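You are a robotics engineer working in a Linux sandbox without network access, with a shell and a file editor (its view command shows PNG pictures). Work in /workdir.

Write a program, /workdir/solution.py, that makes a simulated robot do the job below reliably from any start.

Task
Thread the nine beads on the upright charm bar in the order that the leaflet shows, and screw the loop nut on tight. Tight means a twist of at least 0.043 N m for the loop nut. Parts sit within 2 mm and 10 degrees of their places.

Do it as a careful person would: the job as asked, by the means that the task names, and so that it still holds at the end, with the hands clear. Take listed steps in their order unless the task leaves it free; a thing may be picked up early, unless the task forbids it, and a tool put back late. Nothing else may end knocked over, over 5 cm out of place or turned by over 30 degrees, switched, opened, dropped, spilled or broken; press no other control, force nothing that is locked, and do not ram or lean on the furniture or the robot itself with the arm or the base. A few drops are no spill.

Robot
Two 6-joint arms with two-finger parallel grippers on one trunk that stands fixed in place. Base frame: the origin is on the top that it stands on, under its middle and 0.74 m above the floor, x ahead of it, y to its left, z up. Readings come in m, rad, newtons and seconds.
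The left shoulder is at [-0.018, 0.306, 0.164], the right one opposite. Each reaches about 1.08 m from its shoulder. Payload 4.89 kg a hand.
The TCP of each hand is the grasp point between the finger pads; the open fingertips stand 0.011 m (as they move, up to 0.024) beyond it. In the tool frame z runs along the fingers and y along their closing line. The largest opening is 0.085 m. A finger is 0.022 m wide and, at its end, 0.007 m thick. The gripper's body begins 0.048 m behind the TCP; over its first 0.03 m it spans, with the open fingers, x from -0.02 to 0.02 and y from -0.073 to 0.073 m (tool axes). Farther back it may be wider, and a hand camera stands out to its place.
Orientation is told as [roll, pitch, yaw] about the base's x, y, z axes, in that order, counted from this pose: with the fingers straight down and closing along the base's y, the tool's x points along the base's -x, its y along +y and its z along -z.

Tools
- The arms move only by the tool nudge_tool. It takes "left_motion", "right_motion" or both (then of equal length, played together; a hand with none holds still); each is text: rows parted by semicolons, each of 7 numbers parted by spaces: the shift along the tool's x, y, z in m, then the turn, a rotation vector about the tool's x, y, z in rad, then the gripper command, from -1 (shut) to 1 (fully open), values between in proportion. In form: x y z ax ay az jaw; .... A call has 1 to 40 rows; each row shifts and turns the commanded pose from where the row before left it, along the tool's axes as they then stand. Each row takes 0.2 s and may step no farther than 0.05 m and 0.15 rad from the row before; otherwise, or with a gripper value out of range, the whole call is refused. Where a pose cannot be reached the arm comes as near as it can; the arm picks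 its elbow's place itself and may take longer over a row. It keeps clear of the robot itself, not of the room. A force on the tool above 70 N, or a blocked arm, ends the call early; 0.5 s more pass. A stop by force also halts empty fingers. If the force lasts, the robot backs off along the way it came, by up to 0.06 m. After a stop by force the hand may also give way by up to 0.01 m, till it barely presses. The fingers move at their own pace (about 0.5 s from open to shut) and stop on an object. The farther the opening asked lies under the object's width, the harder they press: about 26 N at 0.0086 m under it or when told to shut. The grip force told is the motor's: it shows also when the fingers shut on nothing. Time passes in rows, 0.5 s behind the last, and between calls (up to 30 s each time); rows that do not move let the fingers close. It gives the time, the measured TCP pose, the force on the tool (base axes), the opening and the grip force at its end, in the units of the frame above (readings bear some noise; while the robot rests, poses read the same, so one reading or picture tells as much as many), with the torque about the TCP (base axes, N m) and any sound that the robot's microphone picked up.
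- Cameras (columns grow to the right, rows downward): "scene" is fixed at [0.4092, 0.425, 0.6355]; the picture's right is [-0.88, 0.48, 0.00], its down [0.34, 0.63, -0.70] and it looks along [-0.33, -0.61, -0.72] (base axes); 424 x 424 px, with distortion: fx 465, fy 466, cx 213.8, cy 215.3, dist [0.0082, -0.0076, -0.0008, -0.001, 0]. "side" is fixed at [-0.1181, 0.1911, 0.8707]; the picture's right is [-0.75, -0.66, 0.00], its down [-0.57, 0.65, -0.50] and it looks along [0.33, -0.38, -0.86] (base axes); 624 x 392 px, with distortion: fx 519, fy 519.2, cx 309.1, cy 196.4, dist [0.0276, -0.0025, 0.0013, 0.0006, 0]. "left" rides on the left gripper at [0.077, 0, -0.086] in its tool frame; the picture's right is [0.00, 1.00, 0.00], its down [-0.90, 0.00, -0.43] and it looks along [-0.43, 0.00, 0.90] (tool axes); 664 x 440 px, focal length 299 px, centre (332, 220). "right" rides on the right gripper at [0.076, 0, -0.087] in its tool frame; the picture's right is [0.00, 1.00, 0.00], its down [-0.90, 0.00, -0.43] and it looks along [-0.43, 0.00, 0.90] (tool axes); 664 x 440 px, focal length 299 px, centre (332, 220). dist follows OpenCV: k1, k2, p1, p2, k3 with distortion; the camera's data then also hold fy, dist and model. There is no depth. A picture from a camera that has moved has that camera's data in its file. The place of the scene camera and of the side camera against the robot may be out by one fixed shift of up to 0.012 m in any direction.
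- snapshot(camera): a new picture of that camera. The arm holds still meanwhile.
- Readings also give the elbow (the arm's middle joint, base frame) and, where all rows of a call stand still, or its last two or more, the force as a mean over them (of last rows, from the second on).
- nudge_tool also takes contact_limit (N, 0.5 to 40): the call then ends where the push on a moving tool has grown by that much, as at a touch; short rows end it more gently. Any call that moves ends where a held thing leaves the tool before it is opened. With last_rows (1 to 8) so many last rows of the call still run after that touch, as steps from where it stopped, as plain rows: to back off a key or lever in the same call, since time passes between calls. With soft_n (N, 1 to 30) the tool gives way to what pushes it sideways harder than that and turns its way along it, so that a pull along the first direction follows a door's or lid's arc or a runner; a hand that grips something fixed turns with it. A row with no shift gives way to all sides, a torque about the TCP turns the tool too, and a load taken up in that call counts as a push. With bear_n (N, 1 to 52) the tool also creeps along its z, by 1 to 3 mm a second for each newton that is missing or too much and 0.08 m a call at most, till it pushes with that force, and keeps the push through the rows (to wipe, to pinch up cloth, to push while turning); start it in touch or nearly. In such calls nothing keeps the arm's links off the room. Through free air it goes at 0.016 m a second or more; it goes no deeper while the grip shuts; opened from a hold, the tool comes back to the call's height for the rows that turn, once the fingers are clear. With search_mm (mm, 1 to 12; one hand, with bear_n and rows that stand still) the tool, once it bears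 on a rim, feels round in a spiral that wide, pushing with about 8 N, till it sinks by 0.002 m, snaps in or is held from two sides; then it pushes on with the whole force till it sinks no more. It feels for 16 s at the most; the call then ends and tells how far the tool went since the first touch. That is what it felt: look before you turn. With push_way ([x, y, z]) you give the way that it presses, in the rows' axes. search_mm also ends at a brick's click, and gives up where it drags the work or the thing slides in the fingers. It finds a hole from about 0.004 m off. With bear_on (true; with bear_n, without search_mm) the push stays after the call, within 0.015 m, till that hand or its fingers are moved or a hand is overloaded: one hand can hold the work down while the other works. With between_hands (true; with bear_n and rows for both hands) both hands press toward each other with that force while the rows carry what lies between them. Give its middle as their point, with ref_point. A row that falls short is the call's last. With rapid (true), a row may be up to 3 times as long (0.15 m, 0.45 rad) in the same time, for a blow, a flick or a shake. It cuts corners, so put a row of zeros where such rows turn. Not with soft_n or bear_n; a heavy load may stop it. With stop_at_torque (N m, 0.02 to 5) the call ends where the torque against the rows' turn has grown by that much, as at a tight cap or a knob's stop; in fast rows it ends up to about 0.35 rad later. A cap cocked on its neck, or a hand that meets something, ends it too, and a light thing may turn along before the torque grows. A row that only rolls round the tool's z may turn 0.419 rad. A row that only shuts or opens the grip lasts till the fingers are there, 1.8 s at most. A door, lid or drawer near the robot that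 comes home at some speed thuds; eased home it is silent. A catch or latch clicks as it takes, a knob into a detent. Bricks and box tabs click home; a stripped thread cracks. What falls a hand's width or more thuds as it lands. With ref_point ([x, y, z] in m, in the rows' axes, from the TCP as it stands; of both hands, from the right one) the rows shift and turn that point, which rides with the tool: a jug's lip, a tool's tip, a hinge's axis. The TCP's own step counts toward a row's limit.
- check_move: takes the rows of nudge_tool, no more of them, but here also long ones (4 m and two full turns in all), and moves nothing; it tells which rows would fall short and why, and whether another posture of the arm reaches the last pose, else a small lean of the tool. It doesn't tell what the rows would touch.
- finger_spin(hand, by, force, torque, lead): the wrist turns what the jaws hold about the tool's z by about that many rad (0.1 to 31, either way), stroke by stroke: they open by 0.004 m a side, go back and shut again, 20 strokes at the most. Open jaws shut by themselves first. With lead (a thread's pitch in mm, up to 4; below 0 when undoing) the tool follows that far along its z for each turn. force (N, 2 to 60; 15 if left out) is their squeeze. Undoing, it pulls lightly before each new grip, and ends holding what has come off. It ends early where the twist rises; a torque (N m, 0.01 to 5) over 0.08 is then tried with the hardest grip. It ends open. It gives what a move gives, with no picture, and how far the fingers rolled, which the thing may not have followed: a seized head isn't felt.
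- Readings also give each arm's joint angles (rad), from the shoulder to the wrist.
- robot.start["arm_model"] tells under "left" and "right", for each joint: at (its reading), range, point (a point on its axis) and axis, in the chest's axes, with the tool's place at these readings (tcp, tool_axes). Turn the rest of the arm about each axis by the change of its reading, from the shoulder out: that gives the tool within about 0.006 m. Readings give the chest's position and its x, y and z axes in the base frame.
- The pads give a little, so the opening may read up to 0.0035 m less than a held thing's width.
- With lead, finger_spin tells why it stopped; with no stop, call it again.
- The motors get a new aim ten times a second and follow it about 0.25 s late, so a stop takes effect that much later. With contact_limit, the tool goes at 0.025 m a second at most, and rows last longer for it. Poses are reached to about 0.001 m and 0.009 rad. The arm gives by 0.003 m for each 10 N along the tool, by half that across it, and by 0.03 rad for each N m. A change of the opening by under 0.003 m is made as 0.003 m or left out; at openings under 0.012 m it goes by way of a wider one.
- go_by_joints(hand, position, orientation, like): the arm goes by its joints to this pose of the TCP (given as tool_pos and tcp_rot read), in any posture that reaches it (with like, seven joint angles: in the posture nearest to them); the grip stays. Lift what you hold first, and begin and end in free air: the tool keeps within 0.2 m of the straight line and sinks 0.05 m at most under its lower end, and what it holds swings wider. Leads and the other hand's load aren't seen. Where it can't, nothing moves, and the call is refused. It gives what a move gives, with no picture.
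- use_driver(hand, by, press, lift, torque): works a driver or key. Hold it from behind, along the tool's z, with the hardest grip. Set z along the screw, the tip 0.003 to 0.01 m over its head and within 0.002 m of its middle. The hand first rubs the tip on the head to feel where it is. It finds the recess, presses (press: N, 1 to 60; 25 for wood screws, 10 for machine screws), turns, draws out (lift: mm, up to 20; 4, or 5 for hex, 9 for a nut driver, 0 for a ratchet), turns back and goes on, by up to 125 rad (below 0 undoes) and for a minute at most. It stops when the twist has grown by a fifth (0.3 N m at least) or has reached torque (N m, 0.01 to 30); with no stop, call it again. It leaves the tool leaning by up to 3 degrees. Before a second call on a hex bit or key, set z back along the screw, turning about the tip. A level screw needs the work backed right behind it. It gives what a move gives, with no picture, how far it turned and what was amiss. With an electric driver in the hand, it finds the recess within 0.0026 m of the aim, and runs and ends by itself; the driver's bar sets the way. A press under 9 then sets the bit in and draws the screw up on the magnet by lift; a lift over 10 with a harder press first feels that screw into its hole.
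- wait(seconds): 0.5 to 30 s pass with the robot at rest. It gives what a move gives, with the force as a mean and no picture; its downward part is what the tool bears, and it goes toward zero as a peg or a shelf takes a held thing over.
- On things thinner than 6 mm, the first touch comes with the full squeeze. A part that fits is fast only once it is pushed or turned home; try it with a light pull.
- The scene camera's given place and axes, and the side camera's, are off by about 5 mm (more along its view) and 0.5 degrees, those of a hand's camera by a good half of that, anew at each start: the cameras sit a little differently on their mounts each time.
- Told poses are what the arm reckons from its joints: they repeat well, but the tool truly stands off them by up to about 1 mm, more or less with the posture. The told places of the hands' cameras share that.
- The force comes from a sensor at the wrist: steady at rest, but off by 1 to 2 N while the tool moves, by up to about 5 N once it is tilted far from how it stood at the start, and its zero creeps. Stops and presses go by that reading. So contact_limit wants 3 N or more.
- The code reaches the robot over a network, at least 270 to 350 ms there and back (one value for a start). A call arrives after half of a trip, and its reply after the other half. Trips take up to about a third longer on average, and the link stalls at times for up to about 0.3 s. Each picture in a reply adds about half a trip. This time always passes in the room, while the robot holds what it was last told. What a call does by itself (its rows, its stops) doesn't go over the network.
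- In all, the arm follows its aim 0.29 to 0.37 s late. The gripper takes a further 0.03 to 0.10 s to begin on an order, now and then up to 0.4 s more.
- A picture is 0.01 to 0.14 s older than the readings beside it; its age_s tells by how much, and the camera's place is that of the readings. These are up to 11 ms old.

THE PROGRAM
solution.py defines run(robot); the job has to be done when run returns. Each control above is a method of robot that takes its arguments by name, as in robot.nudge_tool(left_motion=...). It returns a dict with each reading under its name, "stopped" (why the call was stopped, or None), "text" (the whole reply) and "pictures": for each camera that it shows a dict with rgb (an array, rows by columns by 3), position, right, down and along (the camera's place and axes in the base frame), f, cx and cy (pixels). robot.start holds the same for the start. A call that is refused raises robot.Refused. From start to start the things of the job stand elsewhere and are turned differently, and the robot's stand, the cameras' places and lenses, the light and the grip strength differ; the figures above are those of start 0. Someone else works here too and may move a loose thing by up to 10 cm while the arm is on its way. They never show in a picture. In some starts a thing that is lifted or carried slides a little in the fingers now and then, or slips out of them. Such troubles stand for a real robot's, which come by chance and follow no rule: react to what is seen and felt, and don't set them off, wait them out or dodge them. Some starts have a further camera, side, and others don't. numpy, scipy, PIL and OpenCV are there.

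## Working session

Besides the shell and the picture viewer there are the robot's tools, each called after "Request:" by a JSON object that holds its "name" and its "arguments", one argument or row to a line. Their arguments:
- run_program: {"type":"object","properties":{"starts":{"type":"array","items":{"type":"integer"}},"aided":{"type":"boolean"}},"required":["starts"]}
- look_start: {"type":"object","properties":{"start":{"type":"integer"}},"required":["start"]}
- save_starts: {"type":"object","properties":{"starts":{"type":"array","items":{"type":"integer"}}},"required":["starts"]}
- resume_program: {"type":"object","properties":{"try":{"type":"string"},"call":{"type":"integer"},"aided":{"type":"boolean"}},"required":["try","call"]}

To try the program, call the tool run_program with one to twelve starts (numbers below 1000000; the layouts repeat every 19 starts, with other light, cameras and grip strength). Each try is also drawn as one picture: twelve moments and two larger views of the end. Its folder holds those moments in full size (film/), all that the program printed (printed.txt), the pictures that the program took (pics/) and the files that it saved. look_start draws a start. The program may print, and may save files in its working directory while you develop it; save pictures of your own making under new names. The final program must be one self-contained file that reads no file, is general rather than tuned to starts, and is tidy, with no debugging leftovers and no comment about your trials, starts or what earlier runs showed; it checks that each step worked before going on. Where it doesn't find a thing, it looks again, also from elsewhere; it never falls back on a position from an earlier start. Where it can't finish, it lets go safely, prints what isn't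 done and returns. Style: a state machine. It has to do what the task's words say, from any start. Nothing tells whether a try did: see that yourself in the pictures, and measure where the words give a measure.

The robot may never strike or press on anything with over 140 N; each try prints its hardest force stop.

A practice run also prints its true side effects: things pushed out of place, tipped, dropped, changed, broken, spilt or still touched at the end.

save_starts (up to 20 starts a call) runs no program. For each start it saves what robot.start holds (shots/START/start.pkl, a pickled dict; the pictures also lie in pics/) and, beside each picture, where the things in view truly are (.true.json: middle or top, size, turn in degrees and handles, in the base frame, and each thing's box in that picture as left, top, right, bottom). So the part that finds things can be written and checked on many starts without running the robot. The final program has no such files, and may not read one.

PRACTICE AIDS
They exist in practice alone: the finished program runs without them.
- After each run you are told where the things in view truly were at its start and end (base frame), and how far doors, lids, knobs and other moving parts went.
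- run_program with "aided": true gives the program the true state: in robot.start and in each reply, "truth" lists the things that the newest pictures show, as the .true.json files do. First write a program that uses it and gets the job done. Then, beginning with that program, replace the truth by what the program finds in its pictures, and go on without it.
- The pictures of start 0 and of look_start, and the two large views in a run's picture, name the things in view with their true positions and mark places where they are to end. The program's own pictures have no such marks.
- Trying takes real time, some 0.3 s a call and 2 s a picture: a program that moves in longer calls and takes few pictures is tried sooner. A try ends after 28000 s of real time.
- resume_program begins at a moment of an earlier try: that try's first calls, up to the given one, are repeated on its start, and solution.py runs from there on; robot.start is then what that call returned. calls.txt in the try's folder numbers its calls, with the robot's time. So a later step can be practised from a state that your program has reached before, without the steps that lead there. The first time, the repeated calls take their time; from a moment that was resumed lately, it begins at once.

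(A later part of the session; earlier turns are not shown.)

```bash
cd /workdir; ls; cat build.sh; wc -l src/*; diff solution.py final_v3.py && echo same
```

```text
a1.py
a10.py
a11.py
a12.py
a13.py
a14.py
a15.py
a16.py
a17.py
a18.py
a19.py
a2.py
a20.py
a21.py
a22.py
a23.py
a24.py
a25.py
a26.py
a27.py
a28.py
a29.py
a3.py
a30.py
a31.py
a32.py
a33.py
a34.py
a35.py
a36.py
a37.py
a38.py
a39.py
a4.pkl
a4.py
a40.py
a41.py
a42.py
a43.py
a5.py
a6.py
a7.py
a8.py
a9.py
build.sh
cal1.py
dev
final_v1.py
final_v2.py
final_v3.py
fing.py
inhand.pkl
lg.py
lint.py
mk_inhand.py
mk_stack.py
mk_surv.py
mont.py
nuts.pkl
nuts2.pkl
ov.py
pics
rl.py
runs
shots
solution.py
src
stack.pkl
start0
surv.pkl
t1.py
t10.py
t11.py
t2.py
t3.py
t4.py
t4b.py
t5.py
t6.py
t7.py
t7b.py
t8.py
t9.py
truecam.pkl
tv.py
view
#!/bin/bash
cd /workdir
python3 - "$1" <<'P'
import glob,sys
s='\n\n'.join(open(f).read().rstrip('\n')+'\n' for f in sorted(glob.glob('src/[a-y]*.py')))
if sys.argv[1]=='dev':
    s+="\n_SPY=%r\n"%open('dev/spy.txt').read().split()+open('dev/wrap.py').read()
open('solution.py','w').write(s); compile(s,'s','exec'); print(len(s.split('\n')),'lines')
P
  194 src/a_head.py
   68 src/b_leaflet.py
  205 src/c_parts.py
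   71 src/d_bar.py
  128 src/e_hand.py
  437 src/f_job.py
 1103 total
same
```

```bash
cd /workdir; cat src/c_parts*
```

```text
# --------------------------------------------------------------------------- the parts

LOOP_RADIUS, LOOP_HEIGHT, LOOP_WIRE = 0.0054, 0.006, 0.0018
RIBS = 16


def colour_of(kind):
    return "pale" if kind in ("silver", "ivory", "nut") else kind


def outline_of(view, points, count=48):
    """Pixels round the silhouette of a convex body, and their outward normals."""
    pixels = view.project(points)
    normals = ring(1.0, count)[:, :2]
    return pixels[(pixels @ normals.T).argmax(0)], normals


@dataclass
class Fit:
    """Where a part's model sits best in a picture. A score under one means that it isn't there."""
    pose: Frame
    score: float
    hollow: float = 0.0


def bead_cues(view, kind, pose, shifts):
    """For each shift of a bead's model: how strong its outline is in the picture, and how dark its bore."""
    diameter, height = SIZES[kind]
    face = ring(diameter / 2 - 0.0007) + UP * height / 2
    waist = ring(diameter / 2) + UP * height / 4
    body = face if kind == "silver" else np.vstack([face, waist, -waist, -face])
    places, normals = outline_of(view, pose.to_outer(body))
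    bore, land = (view.project(pose.to_outer(ring(radius, 12) + UP * height / 2)) for radius in (0.0016, 0.0042))
    moves = (view.project(pose.origin + shifts) - view.project(pose.origin))[:, None]
    image = view.smooth_log
    clear = sample(view.clear_mask, places + moves) > 0.99
    steps = sample(image, places + moves + normals) - sample(image, places + moves - normals)
    edges = (np.sqrt(np.linalg.norm(steps, axis=-1) + 0.02) * clear).sum(1) / np.maximum(clear.sum(1), 12)
    hollow = sample(image, land + moves).mean((1, 2)) - sample(image, bore + moves).mean((1, 2))
    return edges, hollow


def fit_bead(view, kind, pose, shifts):
    edges, hollow = bead_cues(view, kind, pose, shifts)
    best = (edges + 0.3 * hollow).argmax()
    return Fit(Frame(pose.origin + shifts[best], pose.axes), edges[best] / 0.42, hollow[best])


def bead_pattern(view, kind, middles):
    """The normalised shading of a bead's middle strip, for each place where its middle may be."""
    diameter, height = SIZES[kind]
    across = np.cross(middles[0] - view.camera.origin, view.tool.axes[:, 1])
    axes = [across / np.linalg.norm(across) * (0.34 * diameter + 0.25 * height), view.tool.axes[:, 1] * diameter / 2]
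    strip = np.array([(u, v) for u in np.linspace(-1, 1, 41) for v in np.linspace(-0.6, 0.6, 15) if u * u + v * v < 1])
    shade = sample(view.smooth_log, view.project(middles[:, None] + strip @ axes)).mean(-1)
    return (shade - shade.mean(1, keepdims=True)) / (shade.std(1, keepdims=True) + 1e-6)


def fit_held_bead(view, kind, pose, shifts, pattern):
    """Like fit_bead, but going by how the bead looked when it was taken: in the fingers its outline is faint."""
    edges, _ = bead_cues(view, kind, pose, shifts)
    best = (edges + 0.5 * (bead_pattern(view, kind, pose.origin + shifts) * pattern).mean(1)).argmax()
    return Fit(Frame(pose.origin + shifts[best], pose.axes), edges[best] / 0.42)


def fit_nut(view, pose, shifts):
    """Slide and turn the nut's loop over the picture: its wire shows as streaks that run along it."""
    shade = np.log(view.grey + 12)
    slope = np.dstack([ndimage.gaussian_filter(shade, 0.7, order) for order in ((0, 1), (1, 0))])
    moves = (view.project(pose.origin + shifts) - view.project(pose.origin))[:, None, None]
    scale = view.focal / np.linalg.norm(pose.origin - view.camera.origin)
    loop = ring(LOOP_RADIUS, 32)[:, [0, 2, 1]] + UP * LOOP_HEIGHT

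    def match(turn):
        wire = view.project(pose.to_outer(loop @ about_z(turn).T))
        along = np.roll(wire, -1, 0) - np.roll(wire, 1, 0)
        lengths = np.linalg.norm(along, axis=1) + 1e-9
        along /= lengths[:, None]
        across = along[:, ::-1] * [1, -1]
        slopes = sample(slope, wire + across * (np.linspace(-1, 1, 5) * LOOP_WIRE * scale)[:, None, None] + moves)
        streaks = np.sqrt(abs((slopes * across).sum(-1)) + 0.005) - np.sqrt(abs((slopes * along).sum(-1)) + 0.005)
        return streaks.mean(1) @ lengths / (4 * np.pi * LOOP_RADIUS * scale)

    turns = np.radians(np.arange(-90, 90, 3))
    scores = np.array([match(turn) for turn in turns])
    peak, shift = np.unravel_index(scores.argmax(), scores.shape)
    around = np.arange(-10, 11)
    weights = np.maximum(np.take(scores.max(1), peak + around, mode="wrap") - 0.85 * scores.max(), 1e-9)
    turn = turns[peak] + np.radians(3) * np.average(around, weights=weights)
    return Fit(Frame(pose.origin + shifts[shift], pose.axes @ about_z(turn)), scores.max() / 0.05)


def fit_part(view, kind, pose, shifts):
    return fit_nut(view, pose, shifts) if kind == "nut" else fit_bead(view, kind, pose, shifts)


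def face_colour(view, kind, pose):
    face = np.vstack([ring(0.0045), ring(0.0055)]) + UP * SIZES[kind][1] / 2
    return np.median(sample(view.rgb, view.project(pose.to_outer(face))), 0)


def standing(kind, place, floor=TRAY_FLOOR):
    return Frame(np.array([place[0], place[1], floor + SIZES[kind][1] / 2]), np.eye(3))


def find_nut(view, place):
    """The pose of the nut near that place, or None. It shows as a glinting patch with the streaks of a loop."""
    middle, shifts = standing("nut", place).origin, grid(0.014, 0.0007)
    shade = sample(view.smooth_log, view.project(middle + shifts)).mean(-1)
    sheen = (shade - np.median(shade)) * (np.linalg.norm(shifts, axis=1) < 0.014)
    if sheen.max() < 0.5:
        return None
    pose = standing("nut", middle + np.average(shifts, 0, np.clip(sheen - 0.08, 0, 0.15)))
    return pose if fit_nut(view, pose, grid(0.004, 0.0005)).score > 0.9 else None


def identify(view, colour, place, table):
    """Which part stands upright near that place, and its pose. (None, None) for anything else."""
    kind = "silver" if colour == "pale" else colour
    if kind not in SIZES:
        return None, None
    fit = fit_bead(view, kind, standing(kind, place), grid(0.006, 0.0004))
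    if kind == "silver" and fit.hollow > 0.4 and fit.score > 1.43:
        red, _, blue = face_colour(view, kind, fit.pose) / table
        rim = sample(view.smooth_log, view.project(fit.pose.to_outer(ring(0.0074, 128) + UP * 0.004))).mean(1)
        ribbing = abs(np.fft.rfft(rim)[RIBS]) / 64
        if np.log(blue / red) + min(ribbing, 0.06) < -0.035:
            kind, fit = "ivory", fit_bead(view, "ivory", standing("ivory", place), grid(0.006, 0.0004))
    elif kind == "silver":
        pose = find_nut(view, place)
        return ("nut" if pose else None), pose
    return (kind, fit.pose) if fit.hollow > 0.4 and fit.score > 1 else (None, None)


class Plan:
    """A view redrawn from straight above, at the height of a part's middle."""
    HEIGHT = 0.012

    def __init__(self, view, low, high, blockers=()):
        self.step = (view.camera.origin[2] - self.HEIGHT) / view.focal
        self.low, self.eye = np.array(low, float), view.camera.origin
        x, y = np.meshgrid(np.arange(low[0], high[0], self.step), np.arange(low[1], high[1], self.step))
        self.places = np.stack([x, y], -1)
        pixels = view.project(np.stack([x, y, np.full_like(x, self.HEIGHT)], -1))
        clear = view.clear_mask.copy()
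        for corners in blockers:
            cv2.fillConvexPoly(clear, cv2.convexHull(view.project(corners).round().astype(np.int32)), 0.0)
        self.seen = sample(clear, pixels) > 0.99
        self.rgb = sample(blur(view.rgb, 0.6), pixels)
        self.commonest = np.median(self.rgb[self.seen] if self.seen.any() else self.rgb[0], 0)
        filled = np.where(self.seen[..., None], self.rgb, self.commonest).astype(np.uint8)
        self.ground = blur(cv2.medianBlur(filled, int(0.024 / self.step) * 2 + 1).astype(np.float32), 2)
        self.relative = np.where(self.seen[..., None], (self.rgb + 6) / (self.ground + 6), 1).astype(np.float32)
        fine, coarse = (blur(np.log(self.rgb + 6), width / self.step) for width in (0.0008, 0.002))
        self.edges = np.linalg.norm(fine - coarse, axis=-1) * self.seen

    def at(self, image, places):
        return sample(image, (np.asarray(places)[..., :2] - self.low) / self.step)

    def shows(self, place):
        """Whether a part at that place would be in full view."""
        around = np.asarray(place)[:2] + ring(0.012, 8)[:, :2]
        inside = ((around > self.low) & (around < self.places[-1, -1])).all()
        return inside and self.at(self.seen.astype(np.float32), around).min() > 0.99

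    @cached_property
    def blobs(self):
        """Round patches about as wide as a bead: the colour's name and the place of each, the clearest first."""
        hue, saturation, value = cv2.split(cv2.cvtColor(self.relative, cv2.COLOR_RGB2HSV))
        coloured = np.clip((saturation - 0.22) / 0.15, 0, 1) * np.clip((value - 0.35) / 0.15, 0, 1)
        evidence = {name: coloured * (abs((hue - angle + 180) % 360 - 180) < 24) for name, angle in HUES.items()}
        evidence["black"] = np.clip((0.8 - value) / 0.25, 0, 1) * (1 - coloured)
        evidence["pale"] = np.clip((value - 1.05) / 0.3, 0, 1) * (1 - coloured)
        found = []
        for name, patch in evidence.items():
            sigma = (0.007 if name == "red" else 0.005) / self.step
            if name in HUES:
                patch = ndimage.grey_closing(patch, int(0.005 / self.step) * 2 + 1)
            xx, xy, yy = (ndimage.gaussian_filter(patch, sigma, order) for order in ((0, 2), (1, 1), (2, 0)))
            roundness = -((xx + yy) / 2 + np.hypot((xx - yy) / 2, xy)) * sigma ** 2
            peaks = (roundness == ndimage.maximum_filter(roundness, int(3 * sigma))) & (roundness > 0.1) & self.seen
            found += [(name, place, strength) for place, strength in zip(self.places[peaks], roundness[peaks])]
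        kept = []
        for name, place, _ in sorted(found, key=lambda blob: (blob[0] not in HUES, -blob[2])):
            if all(np.linalg.norm(place - other) > 0.0135 for _, other in kept):
                kept.append((name, place))
        return kept

    def ground_at(self, place):
        """What a thing at that place stands on: the bluish "tray", the "table" or its like, or something "dark"."""
        _, green, blue = self.at(self.ground, place) / self.commonest
        return "dark" if green < 0.65 else "tray" if blue > 1.015 * green else "table"

    def crowding(self, place, radius, grip):
        """How much is in the way of fingers that come down and shut round a part: other parts, or a tray's rim."""
        centre, turn, half = grip.centre(place), about_z(grip.yaw)[:2, :2], radius + FINGER_PLAY / 2
        others = [(other - centre) @ turn for _, other in self.blobs if np.linalg.norm(other - place) > radius + 0.007]
        gaps = [np.linalg.norm(np.maximum(abs(other) - (0.011, half + 0.012), 0)) - 0.009 for other in others]
        swept = np.array([(x, side * y) for side in (-1, 1) for x in np.linspace(-0.01, 0.01, 11)
                          for y in np.linspace(radius, half + PAD_THICKNESS, 8)]) @ turn.T + centre
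        swept = swept[np.linalg.norm(swept - place, axis=1) > 1.2 * radius + 0.003]
        parallax = (self.eye[2] - self.HEIGHT) / (self.eye[2] - TRAY_RIM)
        edges = self.at(self.edges, self.eye[:2] + (swept - self.eye[:2]) * parallax)
        clutter = np.clip((edges - 0.04) / 0.04, 0, 1).mean()
        return 2 * (1 - min(gaps + [0.008]) / 0.008) + min(10 * clutter, 1 + 2 * clutter)
```

```bash
cd /workdir; cat src/f_job*
```

```text
# --------------------------------------------------------------------------- the job

BENCH = (0.04, -0.42), (0.48, 0.3)  # the part of the top that is searched
SURVEY_POSES = [tool_pose((0.31, y, 0.30), lean=0.3) for y in (-0.08, 0.03, -0.19)]
CLOSE_LOOK = 0.043  # how far the fingertips stay above the tray for a close look
DEEPEST_ON_BAR = 0.065  # any deeper, and the bar's tip would meet the gripper's palm
AIM_OFFSETS = np.vstack([np.zeros((2, 3)), ring(0.002, 4), ring(0.0035, 8)])
THREAD_PITCH, NUT_TORQUE, LEAST_NUT_TURNS = 0.0007, 0.06, 3
NUT_WIND_UP = np.radians(2)  # how far the tight nut stands past the yaw at which its thread caught
SETBACKS_PER_STEP = 20


class Grip(NamedTuple):
    """How the fingers come at a part: turned, leant, or set aside along their width to clear a rim."""
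    yaw: float
    lean: float
    aside: float

    def centre(self, place):
        return place + self.aside * about_z(self.yaw)[:2, 0]


GRIPS = [Grip(yaw, *way) for yaw in np.arange(-12, 7) * np.pi / 12
         for way in ((0, 0), (0, -0.006), (0, 0.006), (-0.15, 0), (0.15, 0), (-0.3, 0), (0.3, 0))]


class State(Enum):
    PARK = auto()
    CALIBRATE = auto()
    READ_LEAFLET = auto()
    FIND_BAR = auto()
    SURVEY = auto()
    APPROACH = auto()
    GRASP = auto()
    PUT_DOWN = auto()
    AIM = auto()
    THREAD_BEAD = auto()
    CHECK_BEAD = auto()
    START_NUT = auto()
    TIGHTEN = auto()
    WITHDRAW = auto()
    RECOVER = auto()
    GIVE_UP = auto()
    DONE = auto()


def box(reach_x, reach_y, top, step=0.012):
    """Points all through an upright box that stands on the origin."""
    spans = [np.linspace(low, high, int((high - low) / step) + 2)
             for low, high in ((-reach_x, reach_x), (-reach_y, reach_y), (0.0, top))]
    return np.stack(np.meshgrid(*spans), -1).reshape(-1, 3)


def near(place, other, distance):
    return np.linalg.norm(np.asarray(place)[:2] - np.asarray(other)[:2]) < distance


class Job:
    """The state machine. Each state is the method of its name, and returns the state to go to."""

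    def __init__(self, robot):
        self.robot = robot
        self.hand = Hand(robot, "left")
        self.setbacks = 0

        self.first_views = []
        self.leaflet = self.vice = self.table = None
        self.tip = self.first_tip = None  # the bar rocks a little in the vice
        self.bodies = []  # point clouds of the bar, the vice and the leaflet
        self.scenery = []  # patches that lay off the bead trays from the start
        self.seen_close = []  # place and kind of what has been looked at closely
        self.vacated = []  # places from which a part was taken with the fingers straight down

        self.to_do = ["the beads", "nut"]
        self.stack_top = COLLAR_TOP
        self.stack_view = None  # the bar as it looked before the present bead

        self.searches = self.misses = 0
        self.plan = self.place = self.grip = None
        self.failed_grips = []
        self.held = None  # the part's pose in the tool frame
        self.taken_at = self.pattern = None

    def run(self):
        state = State.PARK
        while state is not State.DONE:
            try:
                state = getattr(self, state.name.lower())()
            except (Interrupted, self.robot.Refused) as trouble:
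                if state in (State.GIVE_UP, State.WITHDRAW):
                    break
                state = self.setback(str(trouble), State.RECOVER if self.stack_view else state)
        print("Not done: " + ", ".join(self.to_do) if self.to_do else "Done.")

    def setback(self, reason, then):
        print(f"Setback: {reason}.")
        self.setbacks += 1
        return then if self.setbacks <= SETBACKS_PER_STEP else State.GIVE_UP

    @property
    def wanted(self):
        return self.to_do[0]

    # ----------------------------------------------------------------------- getting to know the bench

    def park(self):
        """Swing the right arm round to the back, out of the left arm's way."""
        right = Hand(self.robot, "right")
        right.readings = self.hand.readings
        pivot = np.array(self.robot.start["arm_model"]["right"]["point"][0][:2])
        x, y = right.tool.origin[:2] - pivot
        arc = np.linspace((np.arctan2(y, x), np.hypot(x, y), angles_of(right.tool)[0]), (-2.3, 0.5, -1.0), 8)
        right.move(*[tool_pose((*(pivot + about_z(bearing)[:2, 0] * radius), 0.42), yaw)
                     for bearing, radius, yaw in arc])
        self.hand.readings = right.readings
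        self.hand.move(*[tool_pose((*pose.origin[:2], 0.38)) for pose in (self.hand.tool, SURVEY_POSES[0])])
        return State.CALIBRATE

    def calibrate(self):
        """Look the bench over, and learn from the open fingers in these pictures how the camera sits."""
        self.first_views = []
        for pose in SURVEY_POSES:
            self.hand.travel(pose.raised(0.005 * self.setbacks))
            self.first_views.append(self.hand.look())
        mount = calibrate_mount(self.first_views, self.hand.told_mount)
        if mount is None:
            return self.setback("the fingers don't show clearly", State.CALIBRATE)
        self.hand.mount = mount
        for view in self.first_views:
            view.camera = view.tool @ mount
        return State.READ_LEAFLET

    def read_leaflet(self):
        """Read the order of the beads until two pictures agree on it."""
        orders = []
        for aside, height in ((0.0, 0.34), (0.0, 0.32), (0.06, 0.35), (-0.06, 0.35), (0.0, 0.3)):
            if self.leaflet is None:
                self.hand.travel(tool_pose((0.32, 2 * aside - 0.13, height), lean=-0.7))
            else:
                x, y, yaw = self.leaflet
                self.hand.travel(tool_pose(about_z(yaw) @ (-0.085, aside, height) + (x, y, 0), yaw, lean=-0.77))
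            view = self.hand.look()
            pose = find_leaflet(view)
            if pose is not None:
                self.leaflet = pose
                order = read_order(view, pose)
                if order and order in orders:
                    print("The leaflet shows:", ", ".join(order))
                    self.to_do = order + ["nut"]
                    return State.FIND_BAR
                orders.append(order)
        self.leaflet = None
        return self.setback("the leaflet can't be read", State.READ_LEAFLET)

    def find_bar(self):
        plans = [Plan(view, *BENCH) for view in self.first_views]
        self.vice = next(filter(None, map(find_vice, plans)), None)
        if self.vice is None:
            return self.setback("no vice in view", State.CALIBRATE)
        self.tip = self.vice.origin
        for reach in (0.012, 0.004):
            view = self.look_at_bar()
            self.tip = find_tip(view, self.tip, reach)
            if self.tip is None:
                return self.setback("the bar's tip doesn't show", State.CALIBRATE)
        across, up = np.meshgrid(np.linspace(-1, 1, 30) * LEAFLET_HALF_WIDTH, np.linspace(-0.005, 0.3, 20))
        self.bodies = [box(0.011, 0.011, TIP_HEIGHT) + self.tip * [1, 1, 0],
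                       self.vice.to_outer(np.vstack([box(0.05, 0.038, 0.03), box(0.015, 0.032, 0.056)])),
                       on_leaflet(self.leaflet, across.ravel(), up.ravel())]
        self.table = plans[0].commonest
        self.scenery = [(colour, place) for plan in (Plan(view, *BENCH, self.bodies) for view in self.first_views)
                        for colour, place in plan.blobs if plan.ground_at(place) != "tray"]
        self.first_tip, self.stack_view, self.setbacks = self.tip, view, 0
        return State.SURVEY

    def look_at_bar(self):
        self.hand.travel(tool_pose((*self.tip[:2], TRAVEL_HEIGHT)))
        return self.hand.look()

    # ----------------------------------------------------------------------- fetching a part

    def doubt(self, place):
        """How much speaks against the patch at that place being the wanted part."""
        kinds = [kind for spot, kind in self.seen_close if near(spot, place, 0.01)]
        scenery = any(colour == colour_of(self.wanted) and near(spot, place, 0.012) for colour, spot in self.scenery)
        ground = {"tray": 0.0, "table": 0.25, "dark": np.inf}[self.plan.ground_at(place)]
        return sum(kind != self.wanted for kind in kinds) - 0.5 * (self.wanted in kinds) + scenery + ground

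    def survey(self):
        """Choose the likeliest patch. Each round of fruitless looks lets more doubtful ones in."""
        rounds, viewpoint = divmod(self.searches, len(SURVEY_POSES))
        self.held, self.hand.opening = None, FULL_OPENING
        self.hand.travel(SURVEY_POSES[viewpoint])
        self.plan = Plan(self.hand.look(), *BENCH, self.bodies)
        places = [place for colour, place in self.plan.blobs
                  if colour == colour_of(self.wanted) and self.doubt(place) < rounds + 1]
        if not places:
            self.searches += 1
            return self.setback(f"no {self.wanted} part in view", State.SURVEY)
        self.place, self.failed_grips = min(places, key=self.doubt), []
        return State.APPROACH

    def touching_down(self):
        """The tool with its open fingers round the wanted part and their tips on the tray."""
        yaw, lean, _ = self.grip
        middle = standing(self.wanted, self.grip.centre(self.place)).origin
        reach = fingertip_reach(SIZES[self.wanted][0] + FINGER_PLAY)
        height = TRAY_FLOOR + reach * np.cos(lean) + PAD_HALF_WIDTH * abs(np.sin(lean))
        along = tool_pose(middle, yaw, lean).axes[:, 2]
        return tool_pose(middle + along * (height - middle[2]) / along[2], yaw, lean)

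    def can_come_down_to(self, pose):
        clear = clearance(path([overhead(pose), pose], 0.02), np.vstack(self.bodies)) > 0.006
        return clear and self.hand.can_reach(pose)

    def hover(self):
        """Take the grip that leaves the fingers most room, and hold them over the part. False if that can't be."""
        hand, present = self.hand, self.grip
        hand.opening = SIZES[self.wanted][0] + FINGER_PLAY

        def cost(grip):
            awkwardness = 0.2 * abs(grip.yaw) + 6 * abs(grip.lean) + 50 * abs(grip.aside)
            habit = self.failed_grips.count(grip) - 0.3 * (grip == present)
            return self.plan.crowding(self.place, SIZES[self.wanted][0] / 2, grip) + awkwardness + habit

        for self.grip in sorted(GRIPS, key=cost):
            if self.can_come_down_to(self.touching_down()):
                pose = self.touching_down().raised(CLOSE_LOOK)
                if self.grip == present:
                    return True
                if self.plan.ground_at(self.place) == "tray":
                    hand.travel(pose)
                    return True
                hand.travel(overhead(pose))
                return not hand.feel(pose, force=6.0, step=0.005)
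        return False

    def pass_over(self, seen, reason):
        self.seen_close.append((self.place, seen))
        return self.setback(reason, State.SURVEY)

    def approach(self):
        """Hover over the patch and make sure of what it is."""
        self.grip = None
        if not self.hover():
            return self.pass_over(None, f"no way to get at the {self.wanted} part")
        view = self.hand.look()
        self.plan = Plan(view, self.place - 0.08, self.place + 0.08, self.bodies)
        patches = [(colour, place) for colour, place in self.plan.blobs if near(place, self.place, 0.012)]
        if not patches:
            return self.pass_over(None, f"the {self.wanted} part isn't where it was seen")
        kind, pose = identify(view, *patches[0], self.table)
        if kind != self.wanted:
            return self.pass_over(kind, f"that is {kind or 'nothing of the kit'}, not {self.wanted}")
        self.place = pose.origin[:2]
        return State.GRASP if self.hover() else self.pass_over(None, f"no room to take the {self.wanted} part")

    def grasp(self):
        """Feel for the floor beside the part, centre the fingers on it and shut them."""
        hand, kind = self.hand, self.wanted
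        down = self.touching_down()
        hand.settle(down.raised(0.03))
        hand.feel(down.raised(-0.008))
        floor = TRAY_FLOOR + hand.tool.origin[2] - down.origin[2]
        if floor > TRAY_FLOOR + 0.0025:
            self.failed_grips.append(self.grip)
            return self.setback("the fingers came down on something", State.APPROACH)
        down = down.raised(floor - TRAY_FLOOR + (0.004 if kind == "nut" else 0.0018))
        hand.move(down)

        view = hand.look()
        fit = fit_part(view, kind, standing(kind, self.place, floor), grid(0.004, 0.0004))
        if fit.score < 1:
            return self.setback(f"the {kind} part isn't between the fingers", State.SURVEY)
        if not near(fit.pose.origin, self.place, 0.001):
            hand.move(Frame(down.origin + np.append(fit.pose.origin[:2] - self.place, 0.0), down.axes))
        hand.set_opening(SIZES[kind][0] - SQUEEZE)
        if not hand.holds(kind):
            hand.set_opening(SIZES[kind][0] + FINGER_PLAY)
            hand.move(overhead(hand.tool))
            return self.setback(f"the fingers didn't close on the {kind} part", State.SURVEY)

        self.taken_at, self.pattern = hand.tool, bead_pattern(view, kind, fit.pose.origin[None])
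        self.held = hand.tool.inverse() @ Frame(fit.pose.origin, about_z(self.grip.yaw))
        self.held.origin[1] = 0.0
        self.seen_close = [(spot, seen) for spot, seen in self.seen_close if not near(spot, self.place, 0.012)]
        if not self.grip.lean and not self.grip.aside:
            self.vacated.insert(0, self.place)
        return State.PUT_DOWN if kind == "nut" and self.grip.lean else State.AIM

    def carrying(self, place, bottom, yaw=0.0):
        """The tool pose that holds the part upright over that place, with its underside at that height."""
        middle = np.array([place[0], place[1], bottom + SIZES[self.wanted][1] / 2])
        return Frame(middle, about_z(yaw)) @ self.held.inverse()

    def set_down(self, pose):
        self.hand.travel(pose.raised(0.012))
        self.hand.feel(pose.raised(-0.008))
        self.hand.set_opening(SIZES[self.wanted][0] + FINGER_PLAY)
        self.held = None
        self.hand.move(overhead(self.hand.tool))

    def put_down(self):
        """Stand the part on a free spot of a tray, to take it afresh with the fingers straight down."""
        self.hand.travel(SURVEY_POSES[0])
        plan = Plan(self.hand.look(), *BENCH, self.bodies)
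        for place in self.vacated:
            pose = self.carrying(place, TRAY_FLOOR)
            free = plan.shows(place) and not any(near(place, other, 0.035) for _, other in plan.blobs)
            if free and self.can_come_down_to(pose):
                self.set_down(pose)
                self.seen_close.append((place, self.wanted))
                return State.SURVEY
        self.set_down(self.taken_at)
        return self.setback("no better place to stand it", State.SURVEY)

    # ----------------------------------------------------------------------- at the bar

    def aim(self):
        """From over the bar, see where its tip is and how the part sits in the fingers."""
        view = self.look_at_bar()
        if not self.hand.holds(self.wanted):
            return self.setback(f"the {self.wanted} part has slipped out", State.RECOVER)
        tip = find_tip(view, self.tip, 0.004)
        if tip is not None:
            self.tip = tip
        expected, closing = view.tool @ self.held, view.tool.axes[:, 1]
        across = np.cross(expected.origin - view.camera.origin, closing)
        shifts = np.outer(np.arange(-0.008, 0.008, 0.0002), across / np.linalg.norm(across))
        if self.wanted == "nut":
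            seen = fit_nut(view, expected, shifts).pose
            seen.axes = fit_nut(view, seen, grid(0.002, 0.0004)).pose.axes
        else:
            seen = fit_held_bead(view, self.wanted, expected, shifts, self.pattern).pose
        slide = np.linalg.norm(seen.origin - expected.origin)
        if slide > 0.0025:
            return self.setback(f"the {self.wanted} part has slid in the fingers", State.PUT_DOWN)
        self.held = view.tool.inverse() @ Frame((seen if slide > 0.001 else expected).origin, seen.axes)
        return State.START_NUT if self.wanted == "nut" else State.THREAD_BEAD

    def over_tip(self, depth, yaw=0.0):
        """The tool pose that holds the part that far down the bar. Repeated misses move the aim round the tip."""
        return self.carrying(self.tip + AIM_OFFSETS[self.misses % len(AIM_OFFSETS)], TIP_HEIGHT - depth, yaw)

    def lower_onto_tip(self, yaw=0.0):
        """Bring the part down gently, and tell how far under the tip it got."""
        self.hand.settle(self.over_tip(-0.015, yaw))
        self.hand.feel(self.over_tip(0.011, yaw))
        return self.over_tip(0.0, yaw).origin[2] - self.hand.tool.origin[2]

    def missed(self, reason):
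        self.misses += 1
        return self.setback(reason, State.PUT_DOWN if self.hand.holds(self.wanted) else State.RECOVER)

    def thread_bead(self):
        hand, kind = self.hand, self.wanted
        if self.lower_onto_tip() < 0.009:
            return self.missed("the bead didn't go over the bar's tip")
        depth = min(DEEPEST_ON_BAR - 0.02 * abs(self.grip.lean), TIP_HEIGHT - self.stack_top + 0.003)
        hand.feel(self.over_tip(depth), force=4.0, step=0.005)
        hand.move(hand.tool.raised(0.0005))
        hand.set_opening(SIZES[kind][0] + 0.018)
        return State.CHECK_BEAD

    def check_bead(self):
        kind, self.held = self.wanted, None
        view = self.look_at_bar()
        top = self.stack_top + SIZES[kind][1]
        if not new_bead_shows(self.stack_view, view, np.append(self.tip[:2], top)):
            return self.setback(f"the {kind} bead isn't on the bar", State.SURVEY)
        print(f"The {self.to_do.pop(0)} bead is on the bar.")
        self.stack_top, self.stack_view = top, view
        self.setbacks = self.searches = self.misses = 0
        return State.SURVEY

    def loop_yaw(self):
        """The loop is to stand like the pendant in the vice. Of the two such yaws, the one that suits the wrist."""
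        pendant = np.arctan2(self.vice.axes[1, 1], self.vice.axes[0, 1]) - NUT_WIND_UP
        return min((pendant, pendant - np.pi), key=lambda yaw: abs(angles_of(self.carrying(self.tip, 0, yaw))[0]))

    def righted_tip(self):
        """Where the hand takes the tip to stand the bar up again: a little past its first place, as the pads give."""
        return self.first_tip + 0.4 * (self.first_tip - self.tip)

    def start_nut(self):
        """Set the nut on the thread, and try with a light pull whether it has caught."""
        hand = self.hand
        if self.lower_onto_tip(self.loop_yaw()) > 0.009:
            return self.missed("the nut met nothing")
        seated, before = hand.tool, hand.look()
        for lift in (0.005, 0.012):
            hand.move(seated.raised(lift), step=0.002)
            if stack_follows(before, hand.look(), self.tip):
                hand.feel(seated.raised(-0.002))
                hand.move(Frame(hand.tool.origin + self.righted_tip() - self.tip, hand.tool.axes))
                return State.TIGHTEN
        return self.missed("the nut hasn't caught the thread")

    def tighten(self):
        """Screw the nut down, centring the hand before each turn, until it withstands the torque from a fresh grip."""
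        hand, self.held, turns = self.hand, None, 0.0
        hand.set_opening(SIZES["nut"][0] + 0.008)
        for _ in range(15):
            hand.settle(tool_pose(self.righted_tip() + (0.027 - turns * THREAD_PITCH) * UP, angles_of(hand.tool)[0]))
            rolled, stopped = hand.spin(by=2 * np.pi, force=20, torque=NUT_TORQUE, lead=1000 * THREAD_PITCH)
            turns += rolled / (2 * np.pi)
            if hand.width < SIZES["nut"][0]:
                return self.setback("the nut has come off the bar", State.RECOVER)
            if "torque" in stopped and rolled < 1.0 and turns > LEAST_NUT_TURNS:
                print("The nut is tight.")
                self.to_do.pop(0)
                break
        return State.WITHDRAW

    def withdraw(self):
        """Let go and rise clear of the work."""
        self.hand.set_opening(max(self.hand.width, SIZES["nut"][0] + 0.02))
        self.hand.move(overhead(self.hand.tool).raised(0.08))
        return State.DONE

    # ----------------------------------------------------------------------- when things go wrong

    def recover(self):
        """Rise clear, and go on from what the fingers still hold."""
        self.hand.move(overhead(self.hand.tool))
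        if self.hand.holds(self.wanted) and self.held:
            return State.AIM
        return State.CHECK_BEAD if self.held and self.wanted != "nut" else State.SURVEY

    def give_up(self):
        if self.held and self.hand.holds(self.wanted):
            self.set_down(self.taken_at)
        return State.WITHDRAW


def run(robot):
    Job(robot).run()
```

```bash
cd /workdir; cat src/a_head*; cat src/b_leaflet*
```

```text
"""Thread the beads on the charm bar in the leaflet's order and screw the loop nut on."""

from dataclasses import dataclass
from enum import Enum, auto
from functools import cached_property
from typing import NamedTuple

import cv2
import numpy as np
from scipy import ndimage, optimize
from scipy.spatial.transform import Rotation

UP = np.array([0.0, 0.0, 1.0])
FINGERS_DOWN = np.diag([-1.0, 1.0, -1.0])

# The gripper, in its tool frame (m).
FULL_OPENING = 0.085
PAD_HALF_WIDTH, PAD_THICKNESS, OPEN_PAD_END = 0.0097, 0.0083, 0.0102
FINGER_PLAY, SQUEEZE = 0.013, 0.01  # the opening over a part's width on the way down, and under it to hold

# The kit (m): diameter and height of each kind of part.
SIZES = {
    "silver": (0.016, 0.008), "gold": (0.017, 0.008), "black": (0.015, 0.013),
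    "ivory": (0.015, 0.013), "teal": (0.017, 0.012), "purple": (0.017, 0.012),
    "red": (0.022, 0.016), "nut": (0.014, 0.026),
}
TRAY_FLOOR, TRAY_RIM = 0.004, 0.009


def about_z(angle):
    return Rotation.from_euler("z", angle).as_matrix()


def fingertip_reach(opening):
    """How far the fingertips stand beyond the TCP."""
    return float(np.interp(opening, [0.0, 0.016, 0.036, 0.06, 0.085], [0.0243, 0.024, 0.0225, 0.0183, 0.011]))


def ring(radius, count=48):
    """A level circle about the origin."""
    angles = np.linspace(0, 2 * np.pi, count, endpoint=False)
    return radius * np.column_stack([np.cos(angles), np.sin(angles), np.zeros(count)])


def grid(reach, step):
    """A level square of points about the origin."""
    span = np.arange(-reach, reach + step / 2, step)
    return np.stack(np.meshgrid(span, span, [0.0]), -1).reshape(-1, 3)


def sample(image, pixels):
    """The image's values at pixel positions (..., 2), interpolated."""
    flat = np.asarray(pixels, np.float32).reshape(-1, 2)
    rows = -(-len(flat) // 1024)
    padded = np.resize(flat, (rows, 1024, 2))
    values = cv2.remap(image, padded, None, cv2.INTER_LINEAR, borderMode=cv2.BORDER_REPLICATE)
    return values.reshape(-1, *image.shape[2:])[:len(flat)].reshape(np.shape(pixels)[:-1] + image.shape[2:])


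def blur(image, sigma):
    return cv2.GaussianBlur(image, (0, 0), sigma)


# --------------------------------------------------------------------------- the hand's camera

@dataclass
class Frame:
    """A place and three axes (the matrix's columns)."""
    origin: np.ndarray
    axes: np.ndarray

    def __matmul__(self, inner):
        return Frame(self.origin + self.axes @ inner.origin, self.axes @ inner.axes)

    def inverse(self):
        return Frame(-self.axes.T @ self.origin, self.axes.T)

    def raised(self, lift):
        return Frame(self.origin + lift * UP, self.axes)

    def to_outer(self, points):
        return np.asarray(points) @ self.axes.T + self.origin

    def to_inner(self, points):
        return (np.asarray(points) - self.origin) @ self.axes


def told_camera(picture):
    axes = np.column_stack([picture["right"], picture["down"], picture["along"]])
    return Frame(np.array(picture["position"], float), Rotation.from_matrix(axes).as_matrix())


def told_tool(readings, hand):
    axes = Rotation.from_euler("xyz", readings[hand + "_tcp_rot"]).as_matrix() @ FINGERS_DOWN
    return Frame(np.array(readings[hand + "_tool_pos"], float), axes)


class View:
    """A picture of the hand's camera, with the poses of the tool and of the camera."""

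    def __init__(self, picture, tool, mount, opening):
        self.rgb = np.asarray(picture["rgb"], np.float32)
        self.grey = self.rgb.mean(axis=2)
        self.focal = float(picture["f"])
        self.centre = np.array([picture["cx"], picture["cy"]], float) - 0.5
        self.tool, self.camera, self.opening = tool, tool @ mount, opening

    def project(self, points, camera=None):
        local = (camera or self.camera).to_inner(points)
        return local[..., :2] / np.maximum(local[..., 2:], 1e-3) * self.focal + self.centre

    def ray(self, pixel):
        return self.camera.axes @ np.append((np.asarray(pixel) - self.centre) / self.focal, 1.0)

    def at_height(self, pixel, z):
        ray = self.ray(pixel)
        return self.camera.origin + ray * (z - self.camera.origin[2]) / ray[2]

    @cached_property
    def smooth_log(self):
        return np.log(blur(self.rgb, 0.7) + 12)

    @cached_property
    def clear_mask(self):
        """Mask of the pixels that the gripper does not cover."""
        mask = np.ones(self.grey.shape, np.uint8)
        inner, end = self.opening / 2 - 0.0015, fingertip_reach(self.opening) + 0.002
        for side in (-1, 1):
            corners = [(x, side * y, z) for x in (-0.013, 0.013)
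                       for y, z in ((inner, end), (inner + 0.013, end), (inner + 0.035, -0.03), (0.08, -0.05),
                                    (inner, -0.05))]
            outline = cv2.convexHull(self.project(self.tool.to_outer(corners)).round().astype(np.int32))
            cv2.fillConvexPoly(mask, outline, 0)
        mask[-35:] = mask[:2] = mask[:, :2] = mask[:, -2:] = 0
        return mask.astype(np.float32)


def pad_edges():
    """Points on the outline of the open finger pads, each with a step along its edge and a point inside."""
    half, end = PAD_HALF_WIDTH, OPEN_PAD_END
    points, steps, insides = [], [], []
    for side in (-1, 1):
        inner, outer = side * FULL_OPENING / 2, side * (FULL_OPENING / 2 + PAD_THICKNESS)
        outline = np.array([(half, outer, end - 0.012), (half, outer, end), (half, inner, end),
                            (-half, inner, end), (-half, inner, end - 0.033)])
        for first, last in zip(outline, outline[1:]):
            for share in np.linspace(0.2, 0.8, 12):
                points.append(first + share * (last - first))
                steps.append(0.01 * (last - first))
                insides.append((0.0, inner + side * 0.002, end - 0.012))
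    return np.array(points), np.array(steps), np.array(insides)


def calibrate_mount(views, mount):
    """The camera's true seat on the gripper, from where the open finger pads show. None if they don't."""
    project = views[0].project
    points, steps, insides = pad_edges()
    pixels = project(points, mount)
    normals = (project(points + steps, mount) - pixels)[:, ::-1] * [1, -1]
    normals *= np.sign(((pixels - project(insides, mount)) * normals).sum(1, keepdims=True))
    normals /= np.linalg.norm(normals, axis=1, keepdims=True)
    images = [blur((view.grey / 255) ** 2.2, 0.7) for view in views]

    def seat(change):
        return mount @ Frame(change[:3], Rotation.from_rotvec(change[3:]).as_matrix())

    def contrast(image, places):
        outside, inside = sample(image, places + normals), sample(image, places - normals)
        return (outside - inside) / (image.mean() + outside)

    span = np.arange(-0.011, 0.0111, 0.0005)
    shifts = np.stack(np.meshgrid(span, span, span[::2]), -1).reshape(-1, 1, 3)
    places = project(points - shifts @ mount.axes.T, mount)
    scores = sum(np.clip(contrast(image, places), -0.1, 0.2).mean(1) for image in images)
    change = np.append(shifts[scores.argmax(), 0], np.zeros(3))

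    for reach in (3.0, 1.5):
        offsets = np.linspace(-reach, reach, 31)
        start = project(points, seat(change))
        places = start + offsets[:, None, None] * normals
        rises = np.array([sample(i, places + 0.7 * normals) - sample(i, places - 0.7 * normals) for i in images])
        edges = offsets[rises.argmax(1)]
        usable = np.abs(edges) < reach

        def misfit(trial):
            return (((project(points, seat(trial)) - start) * normals).sum(1) - edges)[usable]

        def cost(trial):
            errors = misfit(trial)
            return np.append(0.5 * np.sign(errors) * np.sqrt(np.log1p((errors / 0.5) ** 2)), trial[3:] / 0.002)

        change = optimize.least_squares(cost, change, x_scale=0.001).x
    agreeing = (np.abs(misfit(change)) < 0.7).sum() / usable.size
    return seat(change) if agreeing > 0.55 else None
# --------------------------------------------------------------------------- the leaflet

LEAFLET_SLOPE = np.radians(60)
LEAFLET_HALF_WIDTH = 0.21
COLUMN_LINES = -0.2005 + 0.0802 * np.arange(6)
ROW_LINES = 0.0135 + 0.0873 * np.arange(4)
HUES = {"red": 357, "gold": 42, "green": 115, "teal": 180, "purple": 265}


def on_leaflet(poses, across, up):
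    """Points of the sheet in the base frame. A pose is x, y and yaw of the middle of its lower edge."""
    x, y, yaw = np.moveaxis(np.asarray(poses)[..., None], -2, 0)
    ahead = np.asarray(up) * np.cos(LEAFLET_SLOPE)
    return np.stack(np.broadcast_arrays(x + ahead * np.cos(yaw) + across * np.sin(yaw),
                                        y + ahead * np.sin(yaw) - across * np.cos(yaw),
                                        np.asarray(up) * np.sin(LEAFLET_SLOPE)), -1)


def find_leaflet(view):
    """The pose at which the ruled grid of the leaflet matches the picture's thin dark lines, or None."""
    shade = np.log(view.grey + 12)
    lines = []
    for axis, (across, up) in enumerate((np.meshgrid(np.linspace(-0.19, 0.19, 12), ROW_LINES),
                                         np.meshgrid(COLUMN_LINES, np.linspace(0.11, 0.24, 7)))):
        smooth = ndimage.gaussian_filter(shade, np.roll([0.8, 2.5], axis))
        ridge = np.minimum(np.roll(smooth, 3, axis), np.roll(smooth, -3, axis)) - smooth
        lines.append((np.clip(ridge / 0.05, 0, 1) * view.clear_mask, across.ravel(), up.ravel()))

    def match(poses, slack):
        return sum(sample(cv2.dilate(ridge, np.ones((slack, slack), np.uint8)),
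                          view.project(on_leaflet(poses, across, up))).mean(-1) for ridge, across, up in lines) / 2

    def lattice(*spans):
        return np.stack(np.meshgrid(*spans), -1).reshape(-1, 3)

    spots = lattice(np.arange(0.32, 0.6, 0.006), np.arange(-0.42, 0.2, 0.006), [0.0])
    yaws = np.arange(-0.42, 0.43, 0.03)
    poses = np.concatenate([spots + [0, 0, yaw] for yaw in yaws])
    scores = np.concatenate([match(spots + [0, 0, yaw], 7) for yaw in yaws])
    nearby = lattice(*[np.linspace(-1, 1, 7)] * 3) * [0.006, 0.006, 0.024]
    poses = np.concatenate([pose + nearby for pose in poses[np.argsort(-scores)[:20]]])
    poses = poses[match(poses, 3).argmax()] + nearby / 2
    pose = poses[match(poses, 1).argmax()]
    return pose if match(pose, 3) > 0.6 else None


def colour_name(colour):
    """The name of a colour that is given against a neutral ground of brightness one."""
    hue, saturation, value = cv2.cvtColor(np.float32([[colour]]), cv2.COLOR_RGB2HSV)[0, 0]
    if saturation > 0.36:
        return min(HUES, key=lambda name: abs((hue - HUES[name] + 180) % 360 - 180))
    return "black" if value < 0.5 else "pale"


def read_order(view, pose):
    """The beads of steps 2 to 10, from the picture of the part in each step's corner. None if one is hidden."""
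    order = []
    across, up = (span.ravel() for span in np.meshgrid(np.linspace(-0.004, 0.004, 7), np.linspace(-0.003, 0.001, 5)))
    for cell in range(1, 10):
        right, top = COLUMN_LINES[cell % 5 + 1], ROW_LINES[3 - cell // 5]
        icon = view.project(on_leaflet(pose, right - 0.011 + across, top - 0.009 + up))
        paper = view.project(on_leaflet(pose, right - 0.012 + across, top - 0.035 + up))
        if sample(view.clear_mask, icon).mean() < 0.9:
            return None
        colour = np.median(sample(view.rgb, icon), 0) / np.median(sample(view.rgb, paper), 0)
        name = colour_name(colour)
        order.append(name if name != "pale" else "silver" if colour[2] > 0.96 * colour[0] else "ivory")
    return order
```

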